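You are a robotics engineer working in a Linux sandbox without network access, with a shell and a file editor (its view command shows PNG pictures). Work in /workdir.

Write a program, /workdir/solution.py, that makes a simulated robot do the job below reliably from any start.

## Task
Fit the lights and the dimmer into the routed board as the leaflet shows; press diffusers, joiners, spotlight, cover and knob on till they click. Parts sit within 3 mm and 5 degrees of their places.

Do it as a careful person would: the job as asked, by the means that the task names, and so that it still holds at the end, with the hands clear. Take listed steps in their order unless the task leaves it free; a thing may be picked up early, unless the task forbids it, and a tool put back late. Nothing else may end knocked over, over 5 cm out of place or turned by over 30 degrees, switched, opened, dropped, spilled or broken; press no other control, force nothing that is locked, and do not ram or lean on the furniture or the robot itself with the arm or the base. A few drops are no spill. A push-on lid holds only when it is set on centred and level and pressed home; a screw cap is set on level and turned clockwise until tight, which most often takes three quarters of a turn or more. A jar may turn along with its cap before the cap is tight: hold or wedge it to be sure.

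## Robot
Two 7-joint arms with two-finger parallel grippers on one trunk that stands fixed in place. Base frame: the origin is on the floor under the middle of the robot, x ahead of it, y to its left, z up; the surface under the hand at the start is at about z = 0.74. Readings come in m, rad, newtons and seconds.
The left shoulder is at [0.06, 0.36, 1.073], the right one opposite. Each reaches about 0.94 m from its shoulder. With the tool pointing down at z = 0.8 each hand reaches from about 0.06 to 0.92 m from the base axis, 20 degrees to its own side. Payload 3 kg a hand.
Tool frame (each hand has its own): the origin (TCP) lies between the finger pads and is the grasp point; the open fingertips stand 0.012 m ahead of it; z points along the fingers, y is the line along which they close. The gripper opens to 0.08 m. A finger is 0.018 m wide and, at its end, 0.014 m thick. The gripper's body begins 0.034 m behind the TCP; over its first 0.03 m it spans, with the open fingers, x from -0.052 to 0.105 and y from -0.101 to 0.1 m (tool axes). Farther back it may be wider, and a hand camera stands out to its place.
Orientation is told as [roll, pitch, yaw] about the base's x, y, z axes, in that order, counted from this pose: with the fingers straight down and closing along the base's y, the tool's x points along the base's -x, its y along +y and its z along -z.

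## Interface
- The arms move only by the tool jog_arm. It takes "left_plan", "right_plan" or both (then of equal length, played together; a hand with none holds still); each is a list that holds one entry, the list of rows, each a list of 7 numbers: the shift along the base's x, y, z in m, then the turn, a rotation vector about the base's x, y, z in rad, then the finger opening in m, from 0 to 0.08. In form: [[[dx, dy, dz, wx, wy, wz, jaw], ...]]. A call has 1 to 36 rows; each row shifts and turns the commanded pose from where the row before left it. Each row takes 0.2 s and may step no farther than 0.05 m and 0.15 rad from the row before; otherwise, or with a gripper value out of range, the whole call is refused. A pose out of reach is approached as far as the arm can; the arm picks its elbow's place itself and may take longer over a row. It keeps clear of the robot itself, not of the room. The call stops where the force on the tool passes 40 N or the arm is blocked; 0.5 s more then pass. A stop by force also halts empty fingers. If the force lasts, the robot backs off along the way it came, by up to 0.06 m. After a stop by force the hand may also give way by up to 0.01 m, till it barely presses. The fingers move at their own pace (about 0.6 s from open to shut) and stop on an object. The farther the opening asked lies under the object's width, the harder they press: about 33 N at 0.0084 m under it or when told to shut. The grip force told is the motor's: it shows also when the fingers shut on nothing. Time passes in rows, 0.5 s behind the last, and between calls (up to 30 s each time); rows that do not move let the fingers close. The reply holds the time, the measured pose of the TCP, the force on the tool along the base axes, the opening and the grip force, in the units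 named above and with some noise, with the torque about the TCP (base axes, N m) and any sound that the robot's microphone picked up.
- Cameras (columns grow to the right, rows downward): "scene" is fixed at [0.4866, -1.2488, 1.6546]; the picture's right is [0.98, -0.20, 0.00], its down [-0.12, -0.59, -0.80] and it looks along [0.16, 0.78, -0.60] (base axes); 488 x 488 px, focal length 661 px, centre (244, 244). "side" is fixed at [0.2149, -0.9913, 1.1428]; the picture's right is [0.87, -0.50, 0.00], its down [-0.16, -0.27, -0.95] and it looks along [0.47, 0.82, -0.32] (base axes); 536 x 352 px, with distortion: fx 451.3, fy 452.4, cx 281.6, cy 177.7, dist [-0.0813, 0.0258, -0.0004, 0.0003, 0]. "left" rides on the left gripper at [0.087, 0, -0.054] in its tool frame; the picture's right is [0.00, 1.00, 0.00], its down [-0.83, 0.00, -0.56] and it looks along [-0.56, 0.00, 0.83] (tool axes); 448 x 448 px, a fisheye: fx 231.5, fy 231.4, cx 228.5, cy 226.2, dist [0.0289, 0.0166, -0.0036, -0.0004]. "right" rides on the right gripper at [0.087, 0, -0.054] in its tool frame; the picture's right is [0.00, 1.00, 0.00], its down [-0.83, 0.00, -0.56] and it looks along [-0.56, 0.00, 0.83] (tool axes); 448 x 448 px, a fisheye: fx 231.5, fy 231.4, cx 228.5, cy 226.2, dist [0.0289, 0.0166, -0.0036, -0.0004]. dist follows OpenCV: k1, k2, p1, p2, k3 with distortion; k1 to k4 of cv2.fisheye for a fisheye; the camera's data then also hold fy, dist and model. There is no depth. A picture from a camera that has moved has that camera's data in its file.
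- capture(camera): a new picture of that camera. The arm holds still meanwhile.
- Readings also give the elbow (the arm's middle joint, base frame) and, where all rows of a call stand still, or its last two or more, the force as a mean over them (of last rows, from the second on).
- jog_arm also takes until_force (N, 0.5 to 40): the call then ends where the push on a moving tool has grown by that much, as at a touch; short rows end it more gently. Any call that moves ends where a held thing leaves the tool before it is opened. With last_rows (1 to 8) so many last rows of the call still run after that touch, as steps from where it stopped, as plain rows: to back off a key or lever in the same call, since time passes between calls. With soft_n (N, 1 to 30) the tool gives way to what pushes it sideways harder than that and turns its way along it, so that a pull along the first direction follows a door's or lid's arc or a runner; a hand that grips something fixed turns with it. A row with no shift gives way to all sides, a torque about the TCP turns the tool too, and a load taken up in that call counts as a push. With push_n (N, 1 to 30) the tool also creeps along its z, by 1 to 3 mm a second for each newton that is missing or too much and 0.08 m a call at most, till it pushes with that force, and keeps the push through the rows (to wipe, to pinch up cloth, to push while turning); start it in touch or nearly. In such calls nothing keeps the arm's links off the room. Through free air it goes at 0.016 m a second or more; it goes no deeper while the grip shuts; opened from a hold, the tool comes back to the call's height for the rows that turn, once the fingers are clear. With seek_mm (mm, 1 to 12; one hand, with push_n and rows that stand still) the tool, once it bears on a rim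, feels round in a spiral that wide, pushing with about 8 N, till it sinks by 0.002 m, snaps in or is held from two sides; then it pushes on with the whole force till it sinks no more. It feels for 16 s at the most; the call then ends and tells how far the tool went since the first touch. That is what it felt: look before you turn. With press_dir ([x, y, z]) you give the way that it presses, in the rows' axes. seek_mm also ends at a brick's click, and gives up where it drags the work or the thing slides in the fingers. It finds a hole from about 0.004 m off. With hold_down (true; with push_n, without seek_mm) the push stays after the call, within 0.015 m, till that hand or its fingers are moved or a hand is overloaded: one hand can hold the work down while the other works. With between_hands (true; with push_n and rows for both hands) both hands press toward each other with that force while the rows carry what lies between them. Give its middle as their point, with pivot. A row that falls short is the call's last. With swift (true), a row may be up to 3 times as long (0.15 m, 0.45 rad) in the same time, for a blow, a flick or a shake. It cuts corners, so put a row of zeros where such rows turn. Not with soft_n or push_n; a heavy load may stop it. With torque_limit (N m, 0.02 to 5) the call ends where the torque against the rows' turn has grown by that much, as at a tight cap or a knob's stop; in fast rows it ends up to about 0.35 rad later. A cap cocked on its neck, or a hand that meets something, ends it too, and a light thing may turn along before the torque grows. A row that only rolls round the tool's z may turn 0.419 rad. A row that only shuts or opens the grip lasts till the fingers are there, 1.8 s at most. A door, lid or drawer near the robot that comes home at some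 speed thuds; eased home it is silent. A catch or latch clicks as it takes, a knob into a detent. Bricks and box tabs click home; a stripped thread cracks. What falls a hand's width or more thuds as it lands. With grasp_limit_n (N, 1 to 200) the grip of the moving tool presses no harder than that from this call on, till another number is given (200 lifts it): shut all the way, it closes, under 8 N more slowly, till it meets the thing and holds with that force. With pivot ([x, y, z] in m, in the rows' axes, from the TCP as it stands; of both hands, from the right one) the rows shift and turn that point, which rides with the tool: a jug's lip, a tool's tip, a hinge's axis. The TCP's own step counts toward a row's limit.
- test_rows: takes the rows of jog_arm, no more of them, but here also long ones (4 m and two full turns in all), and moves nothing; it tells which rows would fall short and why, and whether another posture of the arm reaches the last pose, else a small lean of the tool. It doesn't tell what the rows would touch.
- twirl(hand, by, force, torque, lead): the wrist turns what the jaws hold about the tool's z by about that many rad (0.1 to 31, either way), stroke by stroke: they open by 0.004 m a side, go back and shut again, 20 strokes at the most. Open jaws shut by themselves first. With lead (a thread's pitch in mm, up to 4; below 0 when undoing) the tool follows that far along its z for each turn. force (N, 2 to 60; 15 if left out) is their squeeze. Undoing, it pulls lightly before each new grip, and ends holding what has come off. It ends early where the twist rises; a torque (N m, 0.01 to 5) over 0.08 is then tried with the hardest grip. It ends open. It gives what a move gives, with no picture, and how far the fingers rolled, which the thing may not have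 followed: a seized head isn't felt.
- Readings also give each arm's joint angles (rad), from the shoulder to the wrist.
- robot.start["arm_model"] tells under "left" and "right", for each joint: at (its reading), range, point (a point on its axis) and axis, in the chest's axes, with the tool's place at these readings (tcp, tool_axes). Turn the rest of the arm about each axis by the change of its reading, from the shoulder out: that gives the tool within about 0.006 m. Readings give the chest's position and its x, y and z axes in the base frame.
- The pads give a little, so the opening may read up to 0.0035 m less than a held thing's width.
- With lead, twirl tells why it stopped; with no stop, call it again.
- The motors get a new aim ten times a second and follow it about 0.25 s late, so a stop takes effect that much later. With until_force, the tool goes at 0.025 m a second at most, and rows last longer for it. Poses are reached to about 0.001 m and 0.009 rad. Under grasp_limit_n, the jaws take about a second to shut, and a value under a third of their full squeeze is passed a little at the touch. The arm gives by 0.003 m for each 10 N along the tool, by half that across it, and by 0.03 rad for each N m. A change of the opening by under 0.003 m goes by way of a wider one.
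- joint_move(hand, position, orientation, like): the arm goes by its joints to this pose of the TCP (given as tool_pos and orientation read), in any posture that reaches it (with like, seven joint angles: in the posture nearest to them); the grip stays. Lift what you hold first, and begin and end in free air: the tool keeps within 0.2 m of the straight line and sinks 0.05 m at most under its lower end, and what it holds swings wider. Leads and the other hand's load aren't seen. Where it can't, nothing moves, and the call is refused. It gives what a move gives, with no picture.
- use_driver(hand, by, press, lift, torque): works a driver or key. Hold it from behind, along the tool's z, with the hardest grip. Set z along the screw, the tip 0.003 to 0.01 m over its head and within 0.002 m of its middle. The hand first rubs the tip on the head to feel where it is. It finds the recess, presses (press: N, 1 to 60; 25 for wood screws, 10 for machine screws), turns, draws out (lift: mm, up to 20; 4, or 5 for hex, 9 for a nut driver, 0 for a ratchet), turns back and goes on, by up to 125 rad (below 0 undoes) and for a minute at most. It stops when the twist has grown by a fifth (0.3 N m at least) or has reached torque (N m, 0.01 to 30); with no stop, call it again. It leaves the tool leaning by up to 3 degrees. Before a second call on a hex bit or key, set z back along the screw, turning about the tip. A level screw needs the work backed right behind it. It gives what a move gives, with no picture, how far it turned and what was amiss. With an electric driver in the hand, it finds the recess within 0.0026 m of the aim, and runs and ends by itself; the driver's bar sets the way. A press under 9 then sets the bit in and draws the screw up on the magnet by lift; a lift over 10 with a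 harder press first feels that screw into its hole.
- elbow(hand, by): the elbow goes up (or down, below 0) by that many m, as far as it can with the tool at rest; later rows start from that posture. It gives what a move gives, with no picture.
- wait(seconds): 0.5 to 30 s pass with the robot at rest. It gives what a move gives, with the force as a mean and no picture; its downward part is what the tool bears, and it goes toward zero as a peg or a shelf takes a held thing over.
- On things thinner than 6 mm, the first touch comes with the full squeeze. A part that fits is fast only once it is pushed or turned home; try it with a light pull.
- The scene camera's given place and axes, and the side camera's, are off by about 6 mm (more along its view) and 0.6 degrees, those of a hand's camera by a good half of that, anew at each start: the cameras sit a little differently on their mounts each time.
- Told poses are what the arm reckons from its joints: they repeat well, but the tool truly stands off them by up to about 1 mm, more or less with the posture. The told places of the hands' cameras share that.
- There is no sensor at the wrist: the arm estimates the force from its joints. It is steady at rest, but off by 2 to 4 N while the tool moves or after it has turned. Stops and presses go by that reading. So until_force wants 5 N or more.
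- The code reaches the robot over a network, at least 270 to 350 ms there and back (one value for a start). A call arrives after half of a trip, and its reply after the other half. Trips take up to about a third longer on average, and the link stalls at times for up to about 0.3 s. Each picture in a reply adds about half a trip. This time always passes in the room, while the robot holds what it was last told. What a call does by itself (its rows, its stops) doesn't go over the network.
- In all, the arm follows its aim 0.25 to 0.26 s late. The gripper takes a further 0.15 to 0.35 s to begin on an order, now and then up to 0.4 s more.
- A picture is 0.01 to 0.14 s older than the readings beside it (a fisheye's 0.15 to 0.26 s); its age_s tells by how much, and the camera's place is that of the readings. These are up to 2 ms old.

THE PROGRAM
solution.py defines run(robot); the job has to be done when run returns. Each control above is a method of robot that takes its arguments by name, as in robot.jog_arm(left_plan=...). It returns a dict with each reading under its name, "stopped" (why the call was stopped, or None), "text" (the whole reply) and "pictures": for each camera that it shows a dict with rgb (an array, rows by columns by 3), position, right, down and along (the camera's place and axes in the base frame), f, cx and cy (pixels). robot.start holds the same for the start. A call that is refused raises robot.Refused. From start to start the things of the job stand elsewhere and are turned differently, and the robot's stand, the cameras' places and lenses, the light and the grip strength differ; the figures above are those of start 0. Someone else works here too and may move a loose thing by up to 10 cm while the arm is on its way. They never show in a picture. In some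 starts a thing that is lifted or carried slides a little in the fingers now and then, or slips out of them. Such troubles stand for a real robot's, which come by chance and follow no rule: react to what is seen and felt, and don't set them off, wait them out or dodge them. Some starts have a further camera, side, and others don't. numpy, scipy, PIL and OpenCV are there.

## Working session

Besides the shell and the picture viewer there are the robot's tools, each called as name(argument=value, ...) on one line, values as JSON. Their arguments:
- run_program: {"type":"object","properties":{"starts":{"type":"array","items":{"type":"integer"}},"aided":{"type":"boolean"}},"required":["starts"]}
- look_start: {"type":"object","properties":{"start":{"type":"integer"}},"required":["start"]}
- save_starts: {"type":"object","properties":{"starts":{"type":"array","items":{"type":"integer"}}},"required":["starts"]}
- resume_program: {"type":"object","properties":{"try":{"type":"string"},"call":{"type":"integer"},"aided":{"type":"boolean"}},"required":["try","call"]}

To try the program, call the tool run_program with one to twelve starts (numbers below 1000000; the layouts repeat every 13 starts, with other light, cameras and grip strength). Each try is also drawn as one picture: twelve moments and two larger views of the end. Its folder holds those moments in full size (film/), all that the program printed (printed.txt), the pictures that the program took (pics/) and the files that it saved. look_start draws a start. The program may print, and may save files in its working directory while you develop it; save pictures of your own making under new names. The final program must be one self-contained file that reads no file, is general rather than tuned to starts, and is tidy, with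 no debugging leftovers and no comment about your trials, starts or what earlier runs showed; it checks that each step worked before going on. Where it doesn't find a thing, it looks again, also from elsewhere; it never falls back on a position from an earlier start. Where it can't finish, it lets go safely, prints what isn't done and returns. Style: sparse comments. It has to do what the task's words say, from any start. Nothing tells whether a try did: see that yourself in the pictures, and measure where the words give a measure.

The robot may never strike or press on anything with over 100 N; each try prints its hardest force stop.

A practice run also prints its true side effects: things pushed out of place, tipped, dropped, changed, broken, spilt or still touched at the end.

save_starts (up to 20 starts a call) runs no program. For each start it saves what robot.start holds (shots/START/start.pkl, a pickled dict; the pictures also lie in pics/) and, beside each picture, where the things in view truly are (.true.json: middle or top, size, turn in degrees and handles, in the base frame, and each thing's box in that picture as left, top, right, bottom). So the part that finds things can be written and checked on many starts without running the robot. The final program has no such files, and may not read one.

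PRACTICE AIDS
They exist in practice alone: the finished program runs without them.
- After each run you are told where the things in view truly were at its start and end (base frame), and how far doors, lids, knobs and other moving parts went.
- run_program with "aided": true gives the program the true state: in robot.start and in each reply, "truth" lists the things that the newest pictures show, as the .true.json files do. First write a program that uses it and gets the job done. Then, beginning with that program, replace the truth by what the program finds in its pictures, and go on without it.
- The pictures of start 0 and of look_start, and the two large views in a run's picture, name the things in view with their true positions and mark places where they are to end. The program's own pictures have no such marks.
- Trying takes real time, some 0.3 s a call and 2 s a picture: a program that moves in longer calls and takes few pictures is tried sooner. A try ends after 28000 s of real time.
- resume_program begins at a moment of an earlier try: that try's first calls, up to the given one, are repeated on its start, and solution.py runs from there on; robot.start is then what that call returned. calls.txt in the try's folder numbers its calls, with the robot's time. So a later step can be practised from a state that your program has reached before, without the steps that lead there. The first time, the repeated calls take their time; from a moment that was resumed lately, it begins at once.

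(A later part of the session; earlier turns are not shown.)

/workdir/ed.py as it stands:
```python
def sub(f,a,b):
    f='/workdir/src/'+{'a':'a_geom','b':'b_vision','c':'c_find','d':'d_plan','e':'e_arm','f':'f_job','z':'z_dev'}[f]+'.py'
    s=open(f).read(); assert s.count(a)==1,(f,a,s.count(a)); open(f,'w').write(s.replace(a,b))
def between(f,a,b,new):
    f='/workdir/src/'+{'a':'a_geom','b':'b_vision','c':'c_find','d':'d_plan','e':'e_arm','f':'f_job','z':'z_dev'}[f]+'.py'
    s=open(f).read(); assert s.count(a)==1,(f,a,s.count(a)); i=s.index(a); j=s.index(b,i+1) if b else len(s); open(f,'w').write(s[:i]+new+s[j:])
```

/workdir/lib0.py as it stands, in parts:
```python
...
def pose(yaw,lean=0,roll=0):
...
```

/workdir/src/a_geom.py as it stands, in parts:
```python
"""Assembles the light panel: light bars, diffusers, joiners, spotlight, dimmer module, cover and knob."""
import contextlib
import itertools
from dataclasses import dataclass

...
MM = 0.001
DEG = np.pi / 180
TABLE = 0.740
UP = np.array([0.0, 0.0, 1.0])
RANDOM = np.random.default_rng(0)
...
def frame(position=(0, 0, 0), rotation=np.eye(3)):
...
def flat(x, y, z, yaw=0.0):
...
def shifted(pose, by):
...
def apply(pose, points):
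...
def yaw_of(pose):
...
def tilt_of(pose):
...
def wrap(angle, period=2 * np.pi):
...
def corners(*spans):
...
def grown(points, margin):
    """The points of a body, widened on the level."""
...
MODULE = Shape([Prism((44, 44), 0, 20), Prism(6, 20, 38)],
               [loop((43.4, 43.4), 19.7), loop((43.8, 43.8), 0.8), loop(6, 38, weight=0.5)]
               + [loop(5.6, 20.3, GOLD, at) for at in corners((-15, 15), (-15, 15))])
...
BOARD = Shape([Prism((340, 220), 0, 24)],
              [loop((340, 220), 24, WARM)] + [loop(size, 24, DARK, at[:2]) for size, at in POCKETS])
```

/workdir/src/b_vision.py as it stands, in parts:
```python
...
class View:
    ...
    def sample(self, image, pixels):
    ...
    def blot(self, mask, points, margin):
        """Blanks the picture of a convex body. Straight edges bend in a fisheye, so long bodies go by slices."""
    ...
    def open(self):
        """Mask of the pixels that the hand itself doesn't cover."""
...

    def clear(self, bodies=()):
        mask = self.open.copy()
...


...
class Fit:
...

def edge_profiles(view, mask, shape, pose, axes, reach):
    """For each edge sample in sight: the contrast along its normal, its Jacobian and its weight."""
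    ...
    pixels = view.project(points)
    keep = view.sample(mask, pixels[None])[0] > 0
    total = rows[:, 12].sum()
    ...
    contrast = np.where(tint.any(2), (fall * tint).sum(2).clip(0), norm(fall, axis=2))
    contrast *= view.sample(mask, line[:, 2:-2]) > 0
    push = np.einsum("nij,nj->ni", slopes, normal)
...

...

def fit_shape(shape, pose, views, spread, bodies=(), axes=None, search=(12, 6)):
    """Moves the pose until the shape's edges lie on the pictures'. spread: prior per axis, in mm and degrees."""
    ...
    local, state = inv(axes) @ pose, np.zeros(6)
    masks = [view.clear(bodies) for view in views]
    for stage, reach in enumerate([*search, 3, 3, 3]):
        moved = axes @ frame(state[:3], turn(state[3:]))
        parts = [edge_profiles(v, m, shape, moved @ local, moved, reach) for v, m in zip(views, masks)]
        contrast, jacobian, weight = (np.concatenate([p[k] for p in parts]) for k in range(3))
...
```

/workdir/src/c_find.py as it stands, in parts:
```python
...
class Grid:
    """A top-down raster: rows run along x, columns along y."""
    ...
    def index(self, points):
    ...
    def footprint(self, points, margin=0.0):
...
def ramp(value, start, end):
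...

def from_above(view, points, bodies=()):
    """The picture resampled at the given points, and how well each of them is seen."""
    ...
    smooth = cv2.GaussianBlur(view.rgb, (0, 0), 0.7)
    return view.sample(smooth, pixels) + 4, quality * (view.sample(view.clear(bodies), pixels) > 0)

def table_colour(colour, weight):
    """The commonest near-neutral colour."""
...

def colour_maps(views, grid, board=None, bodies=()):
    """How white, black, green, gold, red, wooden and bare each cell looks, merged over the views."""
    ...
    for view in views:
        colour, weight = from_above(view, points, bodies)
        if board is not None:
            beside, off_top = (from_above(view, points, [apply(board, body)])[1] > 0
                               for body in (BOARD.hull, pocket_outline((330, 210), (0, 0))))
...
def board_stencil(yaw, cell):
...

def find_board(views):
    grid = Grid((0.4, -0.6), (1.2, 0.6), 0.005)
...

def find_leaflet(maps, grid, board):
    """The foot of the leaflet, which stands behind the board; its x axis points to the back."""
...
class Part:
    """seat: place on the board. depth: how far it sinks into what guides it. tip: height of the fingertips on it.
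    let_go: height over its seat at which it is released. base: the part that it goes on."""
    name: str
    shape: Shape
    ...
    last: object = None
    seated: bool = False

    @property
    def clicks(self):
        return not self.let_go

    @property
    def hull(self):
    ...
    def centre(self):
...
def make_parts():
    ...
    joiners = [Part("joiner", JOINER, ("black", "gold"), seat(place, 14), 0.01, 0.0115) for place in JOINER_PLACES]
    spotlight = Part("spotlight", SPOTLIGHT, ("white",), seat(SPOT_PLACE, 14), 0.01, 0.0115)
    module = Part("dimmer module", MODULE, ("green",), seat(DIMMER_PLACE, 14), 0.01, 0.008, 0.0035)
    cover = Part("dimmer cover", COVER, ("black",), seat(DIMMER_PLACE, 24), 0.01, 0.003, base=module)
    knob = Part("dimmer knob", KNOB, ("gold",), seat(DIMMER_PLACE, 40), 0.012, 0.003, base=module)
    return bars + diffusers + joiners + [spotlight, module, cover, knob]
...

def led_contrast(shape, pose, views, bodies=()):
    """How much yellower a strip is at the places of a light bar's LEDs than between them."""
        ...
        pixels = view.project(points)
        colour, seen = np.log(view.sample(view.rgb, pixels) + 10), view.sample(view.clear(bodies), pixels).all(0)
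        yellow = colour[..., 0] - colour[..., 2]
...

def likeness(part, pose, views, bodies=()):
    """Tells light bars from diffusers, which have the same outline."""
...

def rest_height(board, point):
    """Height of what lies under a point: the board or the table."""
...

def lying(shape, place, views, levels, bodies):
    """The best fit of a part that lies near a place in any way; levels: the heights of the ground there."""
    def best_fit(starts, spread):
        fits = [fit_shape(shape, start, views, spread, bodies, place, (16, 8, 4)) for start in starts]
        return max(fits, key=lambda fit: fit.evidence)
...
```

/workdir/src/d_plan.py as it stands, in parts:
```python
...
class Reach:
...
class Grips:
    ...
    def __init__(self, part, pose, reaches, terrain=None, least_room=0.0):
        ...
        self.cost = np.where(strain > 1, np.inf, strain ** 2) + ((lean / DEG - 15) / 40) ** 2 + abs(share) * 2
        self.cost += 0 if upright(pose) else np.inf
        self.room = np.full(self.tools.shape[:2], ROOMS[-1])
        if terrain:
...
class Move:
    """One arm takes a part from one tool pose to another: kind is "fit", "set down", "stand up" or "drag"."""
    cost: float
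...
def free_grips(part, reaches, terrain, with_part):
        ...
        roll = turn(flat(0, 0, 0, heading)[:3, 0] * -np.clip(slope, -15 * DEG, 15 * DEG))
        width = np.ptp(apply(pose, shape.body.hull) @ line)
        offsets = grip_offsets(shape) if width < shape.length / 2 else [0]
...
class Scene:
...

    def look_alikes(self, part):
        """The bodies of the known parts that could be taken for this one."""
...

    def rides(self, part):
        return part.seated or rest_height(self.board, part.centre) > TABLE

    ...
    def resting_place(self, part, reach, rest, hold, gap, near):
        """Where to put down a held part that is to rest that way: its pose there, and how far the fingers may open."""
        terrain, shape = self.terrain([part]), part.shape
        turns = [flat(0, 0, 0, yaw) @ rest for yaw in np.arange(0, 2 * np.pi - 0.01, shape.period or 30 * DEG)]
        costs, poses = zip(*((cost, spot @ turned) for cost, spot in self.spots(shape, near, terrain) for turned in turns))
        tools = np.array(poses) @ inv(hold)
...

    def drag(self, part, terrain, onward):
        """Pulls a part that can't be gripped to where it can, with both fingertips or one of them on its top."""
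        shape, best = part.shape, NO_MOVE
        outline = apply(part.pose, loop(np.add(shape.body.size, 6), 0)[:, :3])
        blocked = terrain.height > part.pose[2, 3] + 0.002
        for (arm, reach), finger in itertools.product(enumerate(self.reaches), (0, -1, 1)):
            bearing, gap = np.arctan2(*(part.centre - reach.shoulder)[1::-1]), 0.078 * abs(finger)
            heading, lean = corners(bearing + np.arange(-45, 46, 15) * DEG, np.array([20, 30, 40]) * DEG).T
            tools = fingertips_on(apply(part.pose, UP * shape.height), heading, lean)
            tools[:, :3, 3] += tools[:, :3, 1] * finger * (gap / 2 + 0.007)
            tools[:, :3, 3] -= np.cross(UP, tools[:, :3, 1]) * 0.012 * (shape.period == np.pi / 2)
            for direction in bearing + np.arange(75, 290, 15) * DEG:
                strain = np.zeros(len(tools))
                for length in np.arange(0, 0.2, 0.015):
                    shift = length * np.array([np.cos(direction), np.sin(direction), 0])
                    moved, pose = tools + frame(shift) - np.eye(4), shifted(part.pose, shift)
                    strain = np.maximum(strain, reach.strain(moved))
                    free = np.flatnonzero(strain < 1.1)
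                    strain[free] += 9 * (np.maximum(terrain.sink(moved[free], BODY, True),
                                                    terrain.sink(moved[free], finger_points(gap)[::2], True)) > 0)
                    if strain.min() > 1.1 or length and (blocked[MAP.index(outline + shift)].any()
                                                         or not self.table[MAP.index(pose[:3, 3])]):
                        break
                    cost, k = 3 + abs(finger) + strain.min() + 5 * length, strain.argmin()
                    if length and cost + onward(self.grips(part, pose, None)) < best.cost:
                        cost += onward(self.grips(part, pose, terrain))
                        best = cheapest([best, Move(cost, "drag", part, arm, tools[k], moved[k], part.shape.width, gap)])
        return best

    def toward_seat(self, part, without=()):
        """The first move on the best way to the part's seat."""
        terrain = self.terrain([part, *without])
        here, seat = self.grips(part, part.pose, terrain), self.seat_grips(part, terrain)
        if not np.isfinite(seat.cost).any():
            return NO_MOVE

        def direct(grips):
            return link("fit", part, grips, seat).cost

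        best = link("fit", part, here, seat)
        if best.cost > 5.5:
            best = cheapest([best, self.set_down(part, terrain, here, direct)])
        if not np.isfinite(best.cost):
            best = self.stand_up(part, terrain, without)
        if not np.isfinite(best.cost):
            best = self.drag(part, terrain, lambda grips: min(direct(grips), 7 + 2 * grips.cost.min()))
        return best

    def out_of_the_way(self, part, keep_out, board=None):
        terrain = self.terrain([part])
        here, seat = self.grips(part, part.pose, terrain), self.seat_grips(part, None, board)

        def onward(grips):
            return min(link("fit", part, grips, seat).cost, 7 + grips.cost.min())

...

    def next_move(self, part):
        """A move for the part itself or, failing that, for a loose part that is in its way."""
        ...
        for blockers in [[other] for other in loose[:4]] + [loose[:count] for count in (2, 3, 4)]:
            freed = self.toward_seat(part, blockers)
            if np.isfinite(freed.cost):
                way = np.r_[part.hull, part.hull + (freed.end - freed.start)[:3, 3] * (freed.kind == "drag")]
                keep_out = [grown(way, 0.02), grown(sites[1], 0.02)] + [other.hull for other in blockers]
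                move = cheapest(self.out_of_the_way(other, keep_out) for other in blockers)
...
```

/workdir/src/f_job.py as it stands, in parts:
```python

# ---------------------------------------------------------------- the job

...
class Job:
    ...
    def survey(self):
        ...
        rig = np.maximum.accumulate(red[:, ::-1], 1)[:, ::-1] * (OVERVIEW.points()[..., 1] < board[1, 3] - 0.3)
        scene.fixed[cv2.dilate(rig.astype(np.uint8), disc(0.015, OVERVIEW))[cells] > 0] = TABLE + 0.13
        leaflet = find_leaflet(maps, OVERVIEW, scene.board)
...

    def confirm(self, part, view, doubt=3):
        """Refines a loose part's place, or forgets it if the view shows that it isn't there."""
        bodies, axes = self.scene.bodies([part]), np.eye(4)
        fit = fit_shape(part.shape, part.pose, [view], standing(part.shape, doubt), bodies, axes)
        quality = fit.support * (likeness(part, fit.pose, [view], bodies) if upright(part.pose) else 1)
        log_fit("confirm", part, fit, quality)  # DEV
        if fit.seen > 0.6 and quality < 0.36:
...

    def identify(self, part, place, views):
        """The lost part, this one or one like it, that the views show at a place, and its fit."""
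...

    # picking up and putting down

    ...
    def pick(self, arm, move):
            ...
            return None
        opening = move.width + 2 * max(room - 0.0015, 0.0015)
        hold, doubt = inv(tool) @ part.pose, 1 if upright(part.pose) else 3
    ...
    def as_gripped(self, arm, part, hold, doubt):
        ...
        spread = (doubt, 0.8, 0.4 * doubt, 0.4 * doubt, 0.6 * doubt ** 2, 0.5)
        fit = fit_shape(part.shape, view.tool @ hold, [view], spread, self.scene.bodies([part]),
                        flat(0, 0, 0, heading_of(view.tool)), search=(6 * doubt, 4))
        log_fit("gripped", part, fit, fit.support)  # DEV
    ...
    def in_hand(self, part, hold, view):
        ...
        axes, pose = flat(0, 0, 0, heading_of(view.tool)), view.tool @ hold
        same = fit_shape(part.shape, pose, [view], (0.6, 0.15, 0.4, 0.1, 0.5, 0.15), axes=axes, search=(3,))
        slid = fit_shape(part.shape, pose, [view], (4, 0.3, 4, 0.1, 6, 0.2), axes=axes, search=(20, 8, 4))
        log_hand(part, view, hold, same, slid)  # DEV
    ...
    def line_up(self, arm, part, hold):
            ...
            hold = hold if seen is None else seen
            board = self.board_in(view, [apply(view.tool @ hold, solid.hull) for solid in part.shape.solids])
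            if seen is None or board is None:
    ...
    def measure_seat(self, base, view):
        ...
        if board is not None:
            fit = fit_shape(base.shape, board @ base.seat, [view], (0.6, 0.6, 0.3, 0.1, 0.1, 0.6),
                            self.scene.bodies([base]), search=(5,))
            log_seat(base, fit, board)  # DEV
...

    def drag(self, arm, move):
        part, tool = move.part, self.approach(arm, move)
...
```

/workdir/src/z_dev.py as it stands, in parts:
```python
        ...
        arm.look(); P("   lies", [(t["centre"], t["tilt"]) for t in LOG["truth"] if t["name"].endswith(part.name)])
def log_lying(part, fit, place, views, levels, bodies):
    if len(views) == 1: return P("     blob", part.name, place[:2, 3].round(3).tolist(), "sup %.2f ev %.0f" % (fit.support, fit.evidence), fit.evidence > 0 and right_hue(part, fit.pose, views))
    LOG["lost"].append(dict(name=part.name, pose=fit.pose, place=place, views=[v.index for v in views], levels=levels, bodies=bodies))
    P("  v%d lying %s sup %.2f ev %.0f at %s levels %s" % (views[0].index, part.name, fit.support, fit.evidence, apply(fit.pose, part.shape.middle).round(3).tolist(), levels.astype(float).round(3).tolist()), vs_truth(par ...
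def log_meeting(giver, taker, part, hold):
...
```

```bash
cd /workdir && cat > t10.py <<'E'
from t7 import *
sc=mkscene(19); sc.move_board(sc.work_place())
p=[p for p in sc.parts if p.name=='joiner' and p.pose[0,3]>0.9][0]
for q in sc.parts:
    if q is not p and q.name not in('spotlight','dimmer module','dimmer cover','dimmer knob'): q.seated=True; q.pose=sc.board@q.seat
T=sc.terrain([p]); r=REACH[1]
for lean in (30,40):
  for h in (-15,0,15,30):
    for f in (-1,1):
      d=fingertips_on(p.pose[:3,3]+UP*0.022,h*DEG,lean*DEG); d[:3,3]+=d[:3,1]*f*.046
      print(lean,h,f,d[:3,3],'st %.3f'%r.posture(d)[0],'body %.3f'%T.sink(d,BODY,True),'%.3f'%T.sink(d,finger_points(.078),True))
print(sc.drag(p,T,lambda g:0).cost)
for dx in (0.02,.04,.06,.08):
  for dy in (0,-.03,-.06,-.09):
    print(dx,dy,sc.grips(p,shifted(p.pose,[-dx,dy,0]),T).cost.min(), sc.table[MAP.index(p.pose[:3,3]+[-dx,dy,0])])
im=np.clip((T.height-TABLE)*2500,0,255).astype(np.uint8); im=np.dstack([im,im,np.maximum(im,sc.table*80)]).astype(np.uint8)
cv2.imwrite('v/a.png',im[::-1,::-1])
E
python t10.py
```

```text
30 -15 -1 [ 0.95 -0.34  0.78] st 0.728 body 0.153 0.224
30 -15 1 [ 0.92 -0.43  0.78] st 0.706 body 0.057 -0.018
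30 0 -1 [ 0.93 -0.34  0.78] st 0.714 body 0.165 0.173
30 0 1 [ 0.93 -0.43  0.78] st 0.717 body 0.052 -0.018
30 15 -1 [ 0.92 -0.34  0.78] st 0.704 body 0.160 0.122
30 15 1 [ 0.95 -0.43  0.78] st 0.732 body 0.015 -0.018
30 30 -1 [ 0.91 -0.35  0.78] st 0.700 body 0.155 0.073
30 30 1 [ 0.96 -0.43  0.78] st 0.751 body -0.047 -0.018
40 -15 -1 [ 0.94 -0.34  0.78] st 0.713 body 0.131 0.216
40 -15 1 [ 0.92 -0.43  0.78] st 0.691 body 0.063 -0.018
40 0 -1 [ 0.93 -0.34  0.78] st 0.699 body 0.144 0.166
40 0 1 [ 0.93 -0.43  0.78] st 0.702 body 0.060 -0.018
40 15 -1 [ 0.92 -0.34  0.78] st 0.689 body 0.121 0.115
40 15 1 [ 0.94 -0.43  0.78] st 0.717 body 0.031 -0.018
40 30 -1 [ 0.91 -0.35  0.78] st 0.685 body 0.088 0.066
40 30 1 [ 0.96 -0.43  0.78] st 0.736 body 0.020 -0.018
inf
0.02 0 inf True
0.02 -0.03 0.5092482135157749 True
0.02 -0.06 inf True
0.02 -0.09 inf True
0.04 0 0.45685610596411996 True
0.04 -0.03 0.159005068926838 True
0.04 -0.06 0.6494552888466549 True
0.04 -0.09 inf True
0.06 0 0.15069844390459577 True
0.06 -0.03 0.05029353826612934 True
0.06 -0.06 0.21228021296138316 True
0.06 -0.09 0.3935892985663383 True
0.08 0 0.015625 True
0.08 -0.03 0.015625 True
0.08 -0.06 0.031990933568906296 True
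0.08 -0.09 0.390625 True
```

```bash
cd /workdir && cp -r src /tmp/src_b && python - <<'E'
from ed import *
import re
# ---- views carry their own mask
sub('a','import contextlib\n','import contextlib\nimport copy\n')
between('b','    def clear(self, bodies=()):','# ------','''    def without(self, bodies):
        """The same view with these bodies blanked."""
        view = copy.copy(self)
        view.masks = {self.mount.slack: self.open.copy()}
        for points in bodies:
            self.blot(view.open, points, 3)
        return view


''')
sub('b','def edge_profiles(view, mask, shape, pose, axes, reach):','def edge_profiles(view, shape, pose, axes, reach):')
sub('b','keep = view.sample(mask, pixels[None])[0] > 0','keep = view.sample(view.open, pixels[None])[0] > 0')
sub('b','contrast *= view.sample(mask, line[:, 2:-2]) > 0','contrast *= view.sample(view.open, line[:, 2:-2]) > 0')
sub('b','def fit_shape(shape, pose, views, spread, bodies=(), axes=None, search=(12, 6)):','def fit_shape(shape, pose, views, spread, axes=None, search=(12, 6)):')
sub('b','    masks = [view.clear(bodies) for view in views]\n','')
sub('b','parts = [edge_profiles(v, m, shape, moved @ local, moved, reach) for v, m in zip(views, masks)]','parts = [edge_profiles(view, shape, moved @ local, moved, reach) for view in views]')
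sub('c','def from_above(view, points, bodies=()):','def from_above(view, points):')
sub('c','view.sample(view.clear(bodies), pixels) > 0)','view.sample(view.open, pixels) > 0)')
sub('c','def colour_maps(views, grid, board=None, bodies=()):','def colour_maps(views, grid, board=None):')
sub('c','colour, weight = from_above(view, points, bodies)','colour, weight = from_above(view, points)')
sub('c','from_above(view, points, [apply(board, body)])[1] > 0','from_above(view.without([apply(board, body)]), points)[1] > 0')
sub('c','def led_contrast(shape, pose, views, bodies=()):','def led_contrast(shape, pose, views):')
sub('c','view.sample(view.clear(bodies), pixels).all(0)','view.sample(view.open, pixels).all(0)')
between('c','def likeness(','def rest_height','''def likeness(part, pose, views):
    """Tells upright light bars from diffusers, which have the same outline."""
    if not part.shape.slim or not upright(pose):
        return 1.0
    lit = ramp(led_contrast(part.shape, pose, views), 0.01, 0.05)
    return 1 - 0.7 * (lit if part.clicks else 1 - lit)


def right_hue(part, pose, views):
    """Whether the pictures have the part's own hue where it would be."""
    inner = apply(pose, 0.4 * part.shape.middle + 0.6 * part.shape.skin)
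    samples = [np.log(colour / table_colour(view.rgb + 4, view.open))[weight > 0]
               for view in views for colour, weight in [from_above(view, inner[None])]]
    r, g, b = np.median(np.vstack(samples), 0)
    hues = {"green": g - max(r, b) > 0.1, "gold": g - b > max(0.33, r - g + 0.2)}
    return hues.get(part.colours[0], np.ptp([r, g, b]) < 0.27)


''')
sub('c','def lying(shape, place, views, levels, bodies):','def lying(shape, place, views, levels):')
sub('c','fit_shape(shape, start, views, spread, bodies, place, (16, 8, 4))','fit_shape(shape, start, views, spread, place, (16, 8, 4))')
between('c','def find_board(','def find_leaflet','''def guess_board(views):
    grid = Grid((0.4, -0.6), (1.2, 0.6), 0.005)
    stencils = [(yaw, board_stencil(yaw, grid.cell)) for yaw in np.arange(0, 360, 4) * DEG]
    return [flat(x, y, TABLE, yaw) for _, x, y, yaw in matches(colour_maps(views, grid)["wood"], grid, stencils, 1, 0.25)]


def find_board(views):
    fits = [fit_shape(BOARD, guess, [view], (7, 7, 4, 0.5, 0.5, 2), search=(20, 10))
            for guess in guess_board(views) for view in views]
    fit = max(fits, key=lambda fit: fit.support * fit.seen, default=Fit(None))
    return levelled(fit.pose, TABLE) if fit.support > 0.5 else None


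''')
sub('c','''    let_go: height over its seat at which it is released. base: the part that it goes on."""''','''    let_go: height over its seat at which it is released. base: the part that it goes on.
    pose: None while it is lost; last: where it was then."""''')
sub('c','''    seated: bool = False

''','''    seated: bool = False
    pushed: bool = False
    moves: int = 0
    searches: int = 0

''')
# ---- planner
sub('d','width = np.ptp(apply(pose, shape.body.hull) @ line)','width = np.ptp(apply(pose, shape.hull) @ line)')
sub('d','''        self.cost += 0 if upright(pose) else np.inf
''','''        self.cost += RANDOM.random(strain.shape) * 0.3 * max(part.moves - 3, 0) if upright(pose) else np.inf
''')
sub('d','''kind is "fit", "set down", "stand up" or "drag"."""''','''kind is fit, set down, stand up, drag or push."""''')
between('d','    def look_alikes(','    def rides(','''    def at_seat(self, part):
        """Whether a loose part lies in or on its seat, so that a push may bring it home."""
        off = inv(self.board @ part.seat) @ part.pose
        askew = abs(wrap(yaw_of(off), part.shape.period)) if part.shape.period else 0
        return norm(off[:2, 3]) < 0.0025 and off[2, 3] < part.depth + 0.002 and tilt_of(off) < 8 * DEG and askew < 3 * DEG

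''')
between('d','    def drag(self','    def toward_seat(','''    def drag(self, part, terrain, onward):
        """Pulls a part that can't be gripped to where it can, with both fingertips or one of them on its top."""
        shape, best = part.shape, NO_MOVE
        top = np.r_[part.centre[:2], apply(part.pose, shape.body.hull)[:, 2].max() + 0.002 * shape.slim]
        outline = grown(apply(part.pose, shape.skin), 0.003)
        blocked = terrain.height > part.hull[:, 2].min() + 0.002
        for (arm, reach), aside in itertools.product(enumerate(self.reaches), np.array([0, 22, -22, 34, -34, 46, -46]) * MM):
            bearing, gap = np.arctan2(*(part.centre - reach.shoulder)[1::-1]), max(2 * abs(aside) - 0.014, 0)
            depths = [-0.3] if shape is MODULE else [-0.25, 0, 0.25]
            heading, lean, depth = corners(bearing + np.arange(-45, 46, 7.5) * DEG, LEANS[2:], depths).T
            tools = fingertips_on(top, heading, lean)
            tools[:, :3, 3] += tools[:, :3, 1] * aside + np.cross(UP, tools[:, :3, 1]) * depth[:, None] * shape.width
            for direction in bearing + np.arange(75, 290, 15) * DEG:
                strain, across = np.zeros(len(tools)), abs(np.sin(direction - yaw_of(part.pose))) * shape.slim
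                for length in np.arange(0, 0.2, 0.015):
                    shift = length * np.array([np.cos(direction), np.sin(direction), 0])
                    moved, pose = tools + frame(shift) - np.eye(4), shifted(part.pose, shift)
                    strain = np.maximum(strain, reach.strain(moved))
                    free = np.flatnonzero(strain < 1.1)
                    strain[free] += 9 * (np.maximum(terrain.sink(moved[free], BODY, True),
                                                    terrain.sink(moved[free], finger_points(gap)[::2], True)) > 0)
                    if strain.min() > 1.1 or length and (blocked[MAP.index(outline + shift)].any()
                                                         or not self.table[MAP.index(pose[:3, 3])]):
                        break
                    costs = np.where(strain > 1.1, np.inf, 3 + (aside != 0) + strain - 2 * depth + across + 5 * length)
                    cost, k = costs.min(), costs.argmin()
                    if length and cost + onward(pose, None) < best.cost:
                        cost += onward(pose, terrain)
                        best = cheapest([best, Move(cost, "drag", part, arm, tools[k], moved[k], shape.width, gap)])
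        return best

    def reachable(self, part, seat):
        """Prices the rest of the way for a part dragged to some pose, as if it then stood upright."""
        def onward(pose, terrain):
            standing = levelled(frame(apply(pose, part.shape.middle), pose[:3, :3]), rest_height(self.board, pose[:3, 3]))
            grips = self.grips(part, standing, terrain)
            return min(link("fit", part, grips, seat).cost, 7 + 2 * grips.cost.min())

        return onward

    def push(self, part, seat):
        arm, *best = np.unravel_index(seat.cost.argmin(), seat.cost.shape)
        return Move(seat.cost.min(), "push", part, arm, seat.tools[tuple(best)])

''')
between('d','    def toward_seat(','    def next_move(','''    def toward_seat(self, part, without=()):
        """The first move on the best way to the part's seat."""
        terrain = self.terrain([part, *without])
        here, seat = self.grips(part, part.pose, terrain), self.seat_grips(part, terrain)
        if not np.isfinite(seat.cost).any():
            return NO_MOVE
        if self.at_seat(part) and not part.pushed:
            return self.push(part, seat)
        best = link("fit", part, here, seat)
        if best.cost > 5.5:
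            best = cheapest([best, self.set_down(part, terrain, here, lambda grips: link("fit", part, grips, seat).cost)])
        if not np.isfinite(best.cost):
            best = self.stand_up(part, terrain, without)
        return best if np.isfinite(best.cost) else self.drag(part, terrain, self.reachable(part, seat))

    def out_of_the_way(self, part, keep_out, board=None):
        terrain = self.terrain([part])
        here, seat = self.grips(part, part.pose, terrain), self.seat_grips(part, None, board)
        best = self.set_down(part, terrain, here, lambda grips: min(link("fit", part, grips, seat).cost, 7 + grips.cost.min()),
                             keep_out)
        if not np.isfinite(best.cost):
            best = self.stand_up(part, terrain)
        return best if np.isfinite(best.cost) else self.drag(part, terrain, self.reachable(part, seat))

''')
sub('d','''            freed = self.toward_seat(part, blockers)
            if np.isfinite(freed.cost):
                way = np.r_[part.hull, part.hull + (freed.end - freed.start)[:3, 3] * (freed.kind == "drag")]
''','''            freed = self.toward_seat(part, blockers)
            if np.isfinite(freed.cost):
                way = np.r_[part.hull, part.hull + ((freed.end - freed.start)[:3, 3] if freed.kind == "drag" else 0)]
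''')
sub('d','''        terrain, shape = self.terrain([part]), part.shape
        turns =''','''        terrain, shape = self.terrain([part]), part.shape
        seats = [grown(apply(self.board @ other.seat, other.shape.hull), 0.015) for other in self.parts]
        turns =''')
sub('d','''        costs, poses = zip(*((cost, spot @ turned) for cost, spot in self.spots(shape, near, terrain) for turned in turns))''','''        spots = self.spots(shape, near, terrain, seats)
        costs, poses = zip(*((cost, spot @ turned) for cost, spot in spots for turned in turns))''')
sub('d','''def rides(self, part):
        return part.seated or rest_height(self.board, part.centre) > TABLE''','''def rides(self, part):
        return part.seated or rest_height(self.board, part.centre) > TABLE''')
sub('f','disc(0.015, OVERVIEW))[cells] > 0] = TABLE + 0.13','disc(0.008, OVERVIEW))[cells] > 0] = TABLE + 0.13')
sub('f','''        bodies, axes = self.scene.bodies([part]), np.eye(4)
        fit = fit_shape(part.shape, part.pose, [view], standing(part.shape, doubt), bodies, axes)
        quality = fit.support * (likeness(part, fit.pose, [view], bodies) if upright(part.pose) else 1)
''','''        views = [view.without(self.scene.bodies([part]))]
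        fit = fit_shape(part.shape, part.pose, views, standing(part.shape, 3), np.eye(4))
        quality = fit.support * likeness(part, fit.pose, views)
''')
sub('f','def confirm(self, part, view, doubt=3):','def confirm(self, part, view):')
between('f','    def identify(','    # picking up and putting down','''    def masked(self, part, views):
        """The views with the known parts blanked that could be taken for this one, unless it may lie on them."""
        alike = [other for other in self.scene.known() if {*other.colours} & {*part.colours}]
        if part.base in alike and part.base.seated and likeness(part.base, part.base.pose, views) < 0.8:
            alike.remove(part.base)
        return [view.without([other.hull for other in alike]) for view in views]

    def identify(self, part, place, views):
        """The lost part, this one or one like it, that the views show at a place, and its fit."""
        scene, views = self.scene, self.masked(part, views)
        lost = [other for other in scene.parts if other.pose is None]
        ground = scene.terrain(lost).height[MAP.footprint(apply(place, part.shape.hull), 0.005)]
        heights, counts = np.unique(ground.round(3), return_counts=True)
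        seat = (scene.board @ part.seat)[:3, 3]
        levels = [*heights[np.argsort(-counts)[:3]]] + [seat[2]] * int(norm(seat[:2] - place[:2, 3]) < 0.02)
        fits = {other: lying(other.shape, place, views, levels) for other in lost
                if other is part or other.colours == part.colours and other.shape is not part.shape}
        found = max(fits, key=lambda other: fits[other].evidence)
        log_lying(found, fits[found], place, views, levels)  # DEV
        return found if fits[found].evidence > 0 and right_hue(found, fits[found].pose, views) else None, fits[found]

    def inspect(self, part, place, arm):
        """Looks at a place from all sides, and gives a pose to the lost part that lies there."""
        views = [self.look_at(apply(place, [0.4 * part.shape.length * part.shape.slim * x, 0, 0]), 0.15,
                              place[:3, :3] @ [x, y, 1.4], [arm]) for x, y in ((0, 1), (1, 0), (0, -1), (-1, 0))]
        found, fit = self.identify(part, place, views)
        if found and fit.support > 0.4:
            found.pose = fit.pose

    def leads(self, part, view, untried):
        """The places in a view where the lost part may lie, the likeliest first."""
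        board, leads = self.scene.board, []
        maps = colour_maps(self.masked(part, [view]), OVERVIEW, board)
        maps["open"] *= untried * (maps["seen"] > 0.1)
        for _, x, y, yaw in blobs(part, maps, OVERVIEW):
            found, fit = self.identify(part, flat(x, y, rest_height(board, (x, y, 0)) + 0.01, yaw), [view])
            if found:
                place = flat(*apply(fit.pose, found.shape.middle), yaw_of(fit.pose) if part.shape.slim else yaw)
                leads.append((fit.evidence * fit.support, place))
        return [place for _, place in sorted(leads, key=lambda lead: -lead[0])]

    def search(self, part):
        """Looks for a part, first where it was last, then all over the table."""
        scene = self.scene
        untried = self.open * scene.table[MAP.index(OVERVIEW.points())]
        points = corners((0.64, 0.82), scene.board[1, 3] + np.array([-0.42, -0.26, 0, 0.22, 0.36]), (TABLE,))
        last = points[8 if part.shape.slim else 1] if part.last is None else part.last
        for point in [last, *sorted(points + RANDOM.normal(0, 0.015, points.shape), key=lambda point: norm(point - last))]:
            view = self.look_at(np.r_[point[:2], TABLE], side=RANDOM.normal(UP, 0.15 * part.searches))
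            for other in scene.known():
                if not other.seated and norm(other.centre - point) < 0.15:
                    self.confirm(other, view)
            for place in self.leads(part, view, untried)[:2]:
                self.inspect(part, place, next(arm for arm in self.arms if arm.mount is view.mount))
                if part.pose is not None:
                    return
                untried[OVERVIEW.footprint(apply(place, part.shape.hull))] = 0
        part.searches += 1

    def board_in(self, view):
        """The board as this view shows it, with the small errors of the arm's reckoning in it."""
        scene = self.scene
        for doubt, search in ((1.5, (6,)), (6, (24, 10, 4))):
            fit = fit_shape(BOARD, scene.board, [view.without(scene.bodies())],
                            (doubt, doubt, 0.6, 0.25, 0.25, 0.4 * doubt), search=search)
            log_fit("board", None, fit, fit.support)  # DEV
            if fit.support > 0.55:
                scene.move_board(levelled(fit.pose, TABLE))
                return fit.pose
        return None

    def follow_board(self, view):
        """Finds the board again, also if it has been shifted far."""
        scene, before = self.scene, self.scene.board
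        if self.board_in(view) is not None:
            return True
        for guess in guess_board([view]):
            scene.move_board(guess)
            if norm(guess[:2, 3] - before[:2, 3]) < 0.15 and self.board_in(view) is not None:
                return True
            scene.move_board(before)
        return False

    def check_board(self):
        return any(self.follow_board(self.look_at(self.scene.board[:3, 3], away, (0, aside, 1)))
                   for away, aside in ((0.26, 0), (0.3, 0.3), (0.3, -0.3)))

''')
sub('f','''        fit = fit_shape(part.shape, view.tool @ hold, [view], spread, self.scene.bodies([part]),
''','''        fit = fit_shape(part.shape, view.tool @ hold, [view.without(self.scene.bodies([part]))], spread,
''')
sub('f','(0.6, 0.15, 0.4, 0.1, 0.5, 0.15), axes=axes, search=(3,))','(0.6, 0.15, 0.4, 0.1, 0.5, 0.15), axes, (3,))')
sub('f','(4, 0.3, 4, 0.1, 6, 0.2), axes=axes, search=(20, 8, 4))','(4, 0.3, 4, 0.1, 6, 0.2), axes, (20, 8, 4))')
sub('f','''        opening = move.width + 2 * max(room - 0.0015, 0.0015)''','''        opening = min(move.width + 2 * max(room - 0.0015, 0.0015), 0.08)''')
sub('f','board = self.board_in(view, [apply(view.tool @ hold, solid.hull) for solid in part.shape.solids])','board = self.board_in(view.without([apply(view.tool @ hold, solid.hull) for solid in part.shape.solids]))')
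sub('f','''            fit = fit_shape(base.shape, board @ base.seat, [view], (0.6, 0.6, 0.3, 0.1, 0.1, 0.6),
                            self.scene.bodies([base]), search=(5,))''','''            fit = fit_shape(base.shape, board @ base.seat, [view.without(self.scene.bodies([base]))],
                            (0.6, 0.6, 0.3, 0.1, 0.1, 0.6), search=(5,))''')
sub('z','def log_lying(part, fit, place, views, levels, bodies):','def log_lying(part, fit, place, views, levels):')
sub('z','levels=levels, bodies=bodies))','levels=levels, masks=[cv2.imencode(".png", v.open)[1] for v in views]))')
sub('z','levels.astype(float).round(3).tolist()','np.array(levels, float).round(3).tolist()')
E
grep -n "def set_down" -A200 src/f_job.py | head -5; python t7.py 0 19
```

```text
251:    def set_down(self, arm, part, hold, place, gap):
252-        """Carries the part to a free place, lowers it till it touches, and sees how it stands."""
253-        if not self.travel(arm, shifted(place @ inv(hold), UP * 0.012), None, part, hold):
254-            place = levelled(arm.tool @ hold, rest_height(self.scene.board, arm.tool[:3, 3]))
255-        seen = self.in_hand(part, hold, arm.look())
== layout 6 board [ 0.76 -0.05] -90 pull 0.130 ['dimmer module'] 1.3s
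   set down dimmer module R c4.4 l20 (0.60 0.04 h-167)>(0.63 -0.29 h 150) st 0.00 0.00
   set down short diffuser L c4.6 l30 (0.86 0.17 h  16)>(0.84 0.11 h  -0) st 0.06 0.00 1.8s
   drag long light bar L c8.1 l40 (0.94 0.25 h  -7)>(0.85 0.36 h  -7) st 0.98 0.66 0.8s
   drag joiner R c7.8 l40 (0.92 -0.42 h  -9)>(0.83 -0.39 h  -9) st 0.43 0.76 0.2s
```

```bash
cd /workdir && ls -la . src exps 2>/dev/null && wc -l src/*.py && cat build.py ed.py
```

```text
.:
total 43444
drwxr-xr-x 10 agent agent     4096 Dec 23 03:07 .
drwxr-xr-x 22 root  root      4096 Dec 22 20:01 ..
-rw-r--r--  1 agent agent 44219593 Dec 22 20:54 ba.pkl
-rw-r--r--  1 agent agent     4596 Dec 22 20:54 ba.py
-rw-r--r--  1 agent agent      322 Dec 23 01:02 build.py
-rw-r--r--  1 agent agent      600 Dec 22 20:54 crops.py
-rw-r--r--  1 agent agent     1214 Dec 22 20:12 dev.py
-rw-r--r--  1 agent agent      526 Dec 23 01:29 ed.py
-rw-r--r--  1 agent agent      614 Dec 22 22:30 exp.py
drwxr-xr-x  2 agent agent     4096 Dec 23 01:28 exps
-rw-r--r--  1 agent agent      733 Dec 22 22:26 fing.py
-rw-r--r--  1 agent agent      655 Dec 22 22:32 hand.py
-rw-r--r--  1 agent agent     1485 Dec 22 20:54 he.py
-rw-r--r--  1 agent agent     1524 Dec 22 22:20 lay.py
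-rw-r--r--  1 agent agent     2399 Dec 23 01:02 lib.py
-rw-r--r--  1 agent agent     3317 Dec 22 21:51 lib0.py
-rw-r--r--  1 agent agent      630 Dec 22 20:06 montage.py
drwxr-xr-x  2 agent agent     4096 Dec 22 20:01 pics
drwxr-xr-x 32 agent agent     4096 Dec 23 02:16 runs
drwxr-xr-x 15 agent agent     4096 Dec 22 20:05 shots
-rw-r--r--  1 agent agent   102339 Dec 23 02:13 solution.py
drwxr-xr-x  2 agent agent     4096 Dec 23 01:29 src
drwxr-xr-x  2 agent agent     4096 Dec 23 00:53 src_v1
drwxr-xr-x  3 agent agent     4096 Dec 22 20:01 start0
-rw-r--r--  1 agent agent      224 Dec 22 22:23 sv.py
-rw-r--r--  1 agent agent      272 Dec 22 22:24 sv2.py
-rw-r--r--  1 agent agent      424 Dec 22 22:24 sv3.py
-rw-r--r--  1 agent agent      707 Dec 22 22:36 t1.py
-rw-r--r--  1 agent agent      970 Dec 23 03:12 t10.py
-rw-r--r--  1 agent agent     1295 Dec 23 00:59 t11.py
-rw-r--r--  1 agent agent     1361 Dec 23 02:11 t12.py
-rw-r--r--  1 agent agent     1097 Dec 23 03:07 t13.py
-rw-r--r--  1 agent agent     3172 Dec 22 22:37 t2.py
-rw-r--r--  1 agent agent      696 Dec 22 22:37 t3.py
-rw-r--r--  1 agent agent      821 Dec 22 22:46 t4.py
-rw-r--r--  1 agent agent      861 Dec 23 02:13 t5.py
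-rw-r--r--  1 agent agent      676 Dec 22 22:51 t6.py
-rw-r--r--  1 agent agent     2698 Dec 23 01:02 t7.py
-rw-r--r--  1 agent agent      824 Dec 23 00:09 t8.py
-rw-r--r--  1 agent agent      294 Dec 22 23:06 t9.py
drwxr-xr-x  2 agent agent     4096 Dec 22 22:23 v

exps:
total 12
drwxr-xr-x  2 agent agent 4096 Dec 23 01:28 .
drwxr-xr-x 10 agent agent 4096 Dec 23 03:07 ..
-rw-r--r--  1 agent agent 2093 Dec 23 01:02 flips.py

src:
total 128
drwxr-xr-x  2 agent agent  4096 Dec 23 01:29 .
drwxr-xr-x 10 agent agent  4096 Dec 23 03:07 ..
-rw-r--r--  1 agent agent  9431 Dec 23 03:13 a_geom.py
-rw-r--r--  1 agent agent 10148 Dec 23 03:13 b_vision.py
-rw-r--r--  1 agent agent 16337 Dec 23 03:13 c_find.py
-rw-r--r--  1 agent agent 30107 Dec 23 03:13 d_plan.py
-rw-r--r--  1 agent agent  5175 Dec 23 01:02 e_arm.py
-rw-r--r--  1 agent agent 27546 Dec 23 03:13 f_job.py
-rw-r--r--  1 agent agent  5167 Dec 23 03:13 z_dev.py
-rw-r--r--  1 agent agent  1874 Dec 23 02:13 z_exp.py
   231 src/a_geom.py
   201 src/b_vision.py
   342 src/c_find.py
   558 src/d_plan.py
   108 src/e_arm.py
   540 src/f_job.py
    72 src/z_dev.py
    28 src/z_exp.py
  2080 total
import glob,sys
final=len(sys.argv)>1
s=''.join(open(f).read() for f in sorted(glob.glob('/workdir/src/*.py')) if not(final and 'z_' in f))
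if final: s=''.join(l for l in s.splitlines(True) if '# DEV' not in l)
compile(s,'solution.py','exec'); open('/workdir/solution.py','w').write(s); print(len(s.splitlines()),'lines')
def sub(f,a,b):
    f='/workdir/src/'+{'a':'a_geom','b':'b_vision','c':'c_find','d':'d_plan','e':'e_arm','f':'f_job','z':'z_dev'}[f]+'.py'
    s=open(f).read(); assert s.count(a)==1,(f,a,s.count(a)); open(f,'w').write(s.replace(a,b))
def between(f,a,b,new):
    f='/workdir/src/'+{'a':'a_geom','b':'b_vision','c':'c_find','d':'d_plan','e':'e_arm','f':'f_job','z':'z_dev'}[f]+'.py'
    s=open(f).read(); assert s.count(a)==1,(f,a,s.count(a)); i=s.index(a); j=s.index(b,i+1) if b else len(s); open(f,'w').write(s[:i]+new+s[j:])
```

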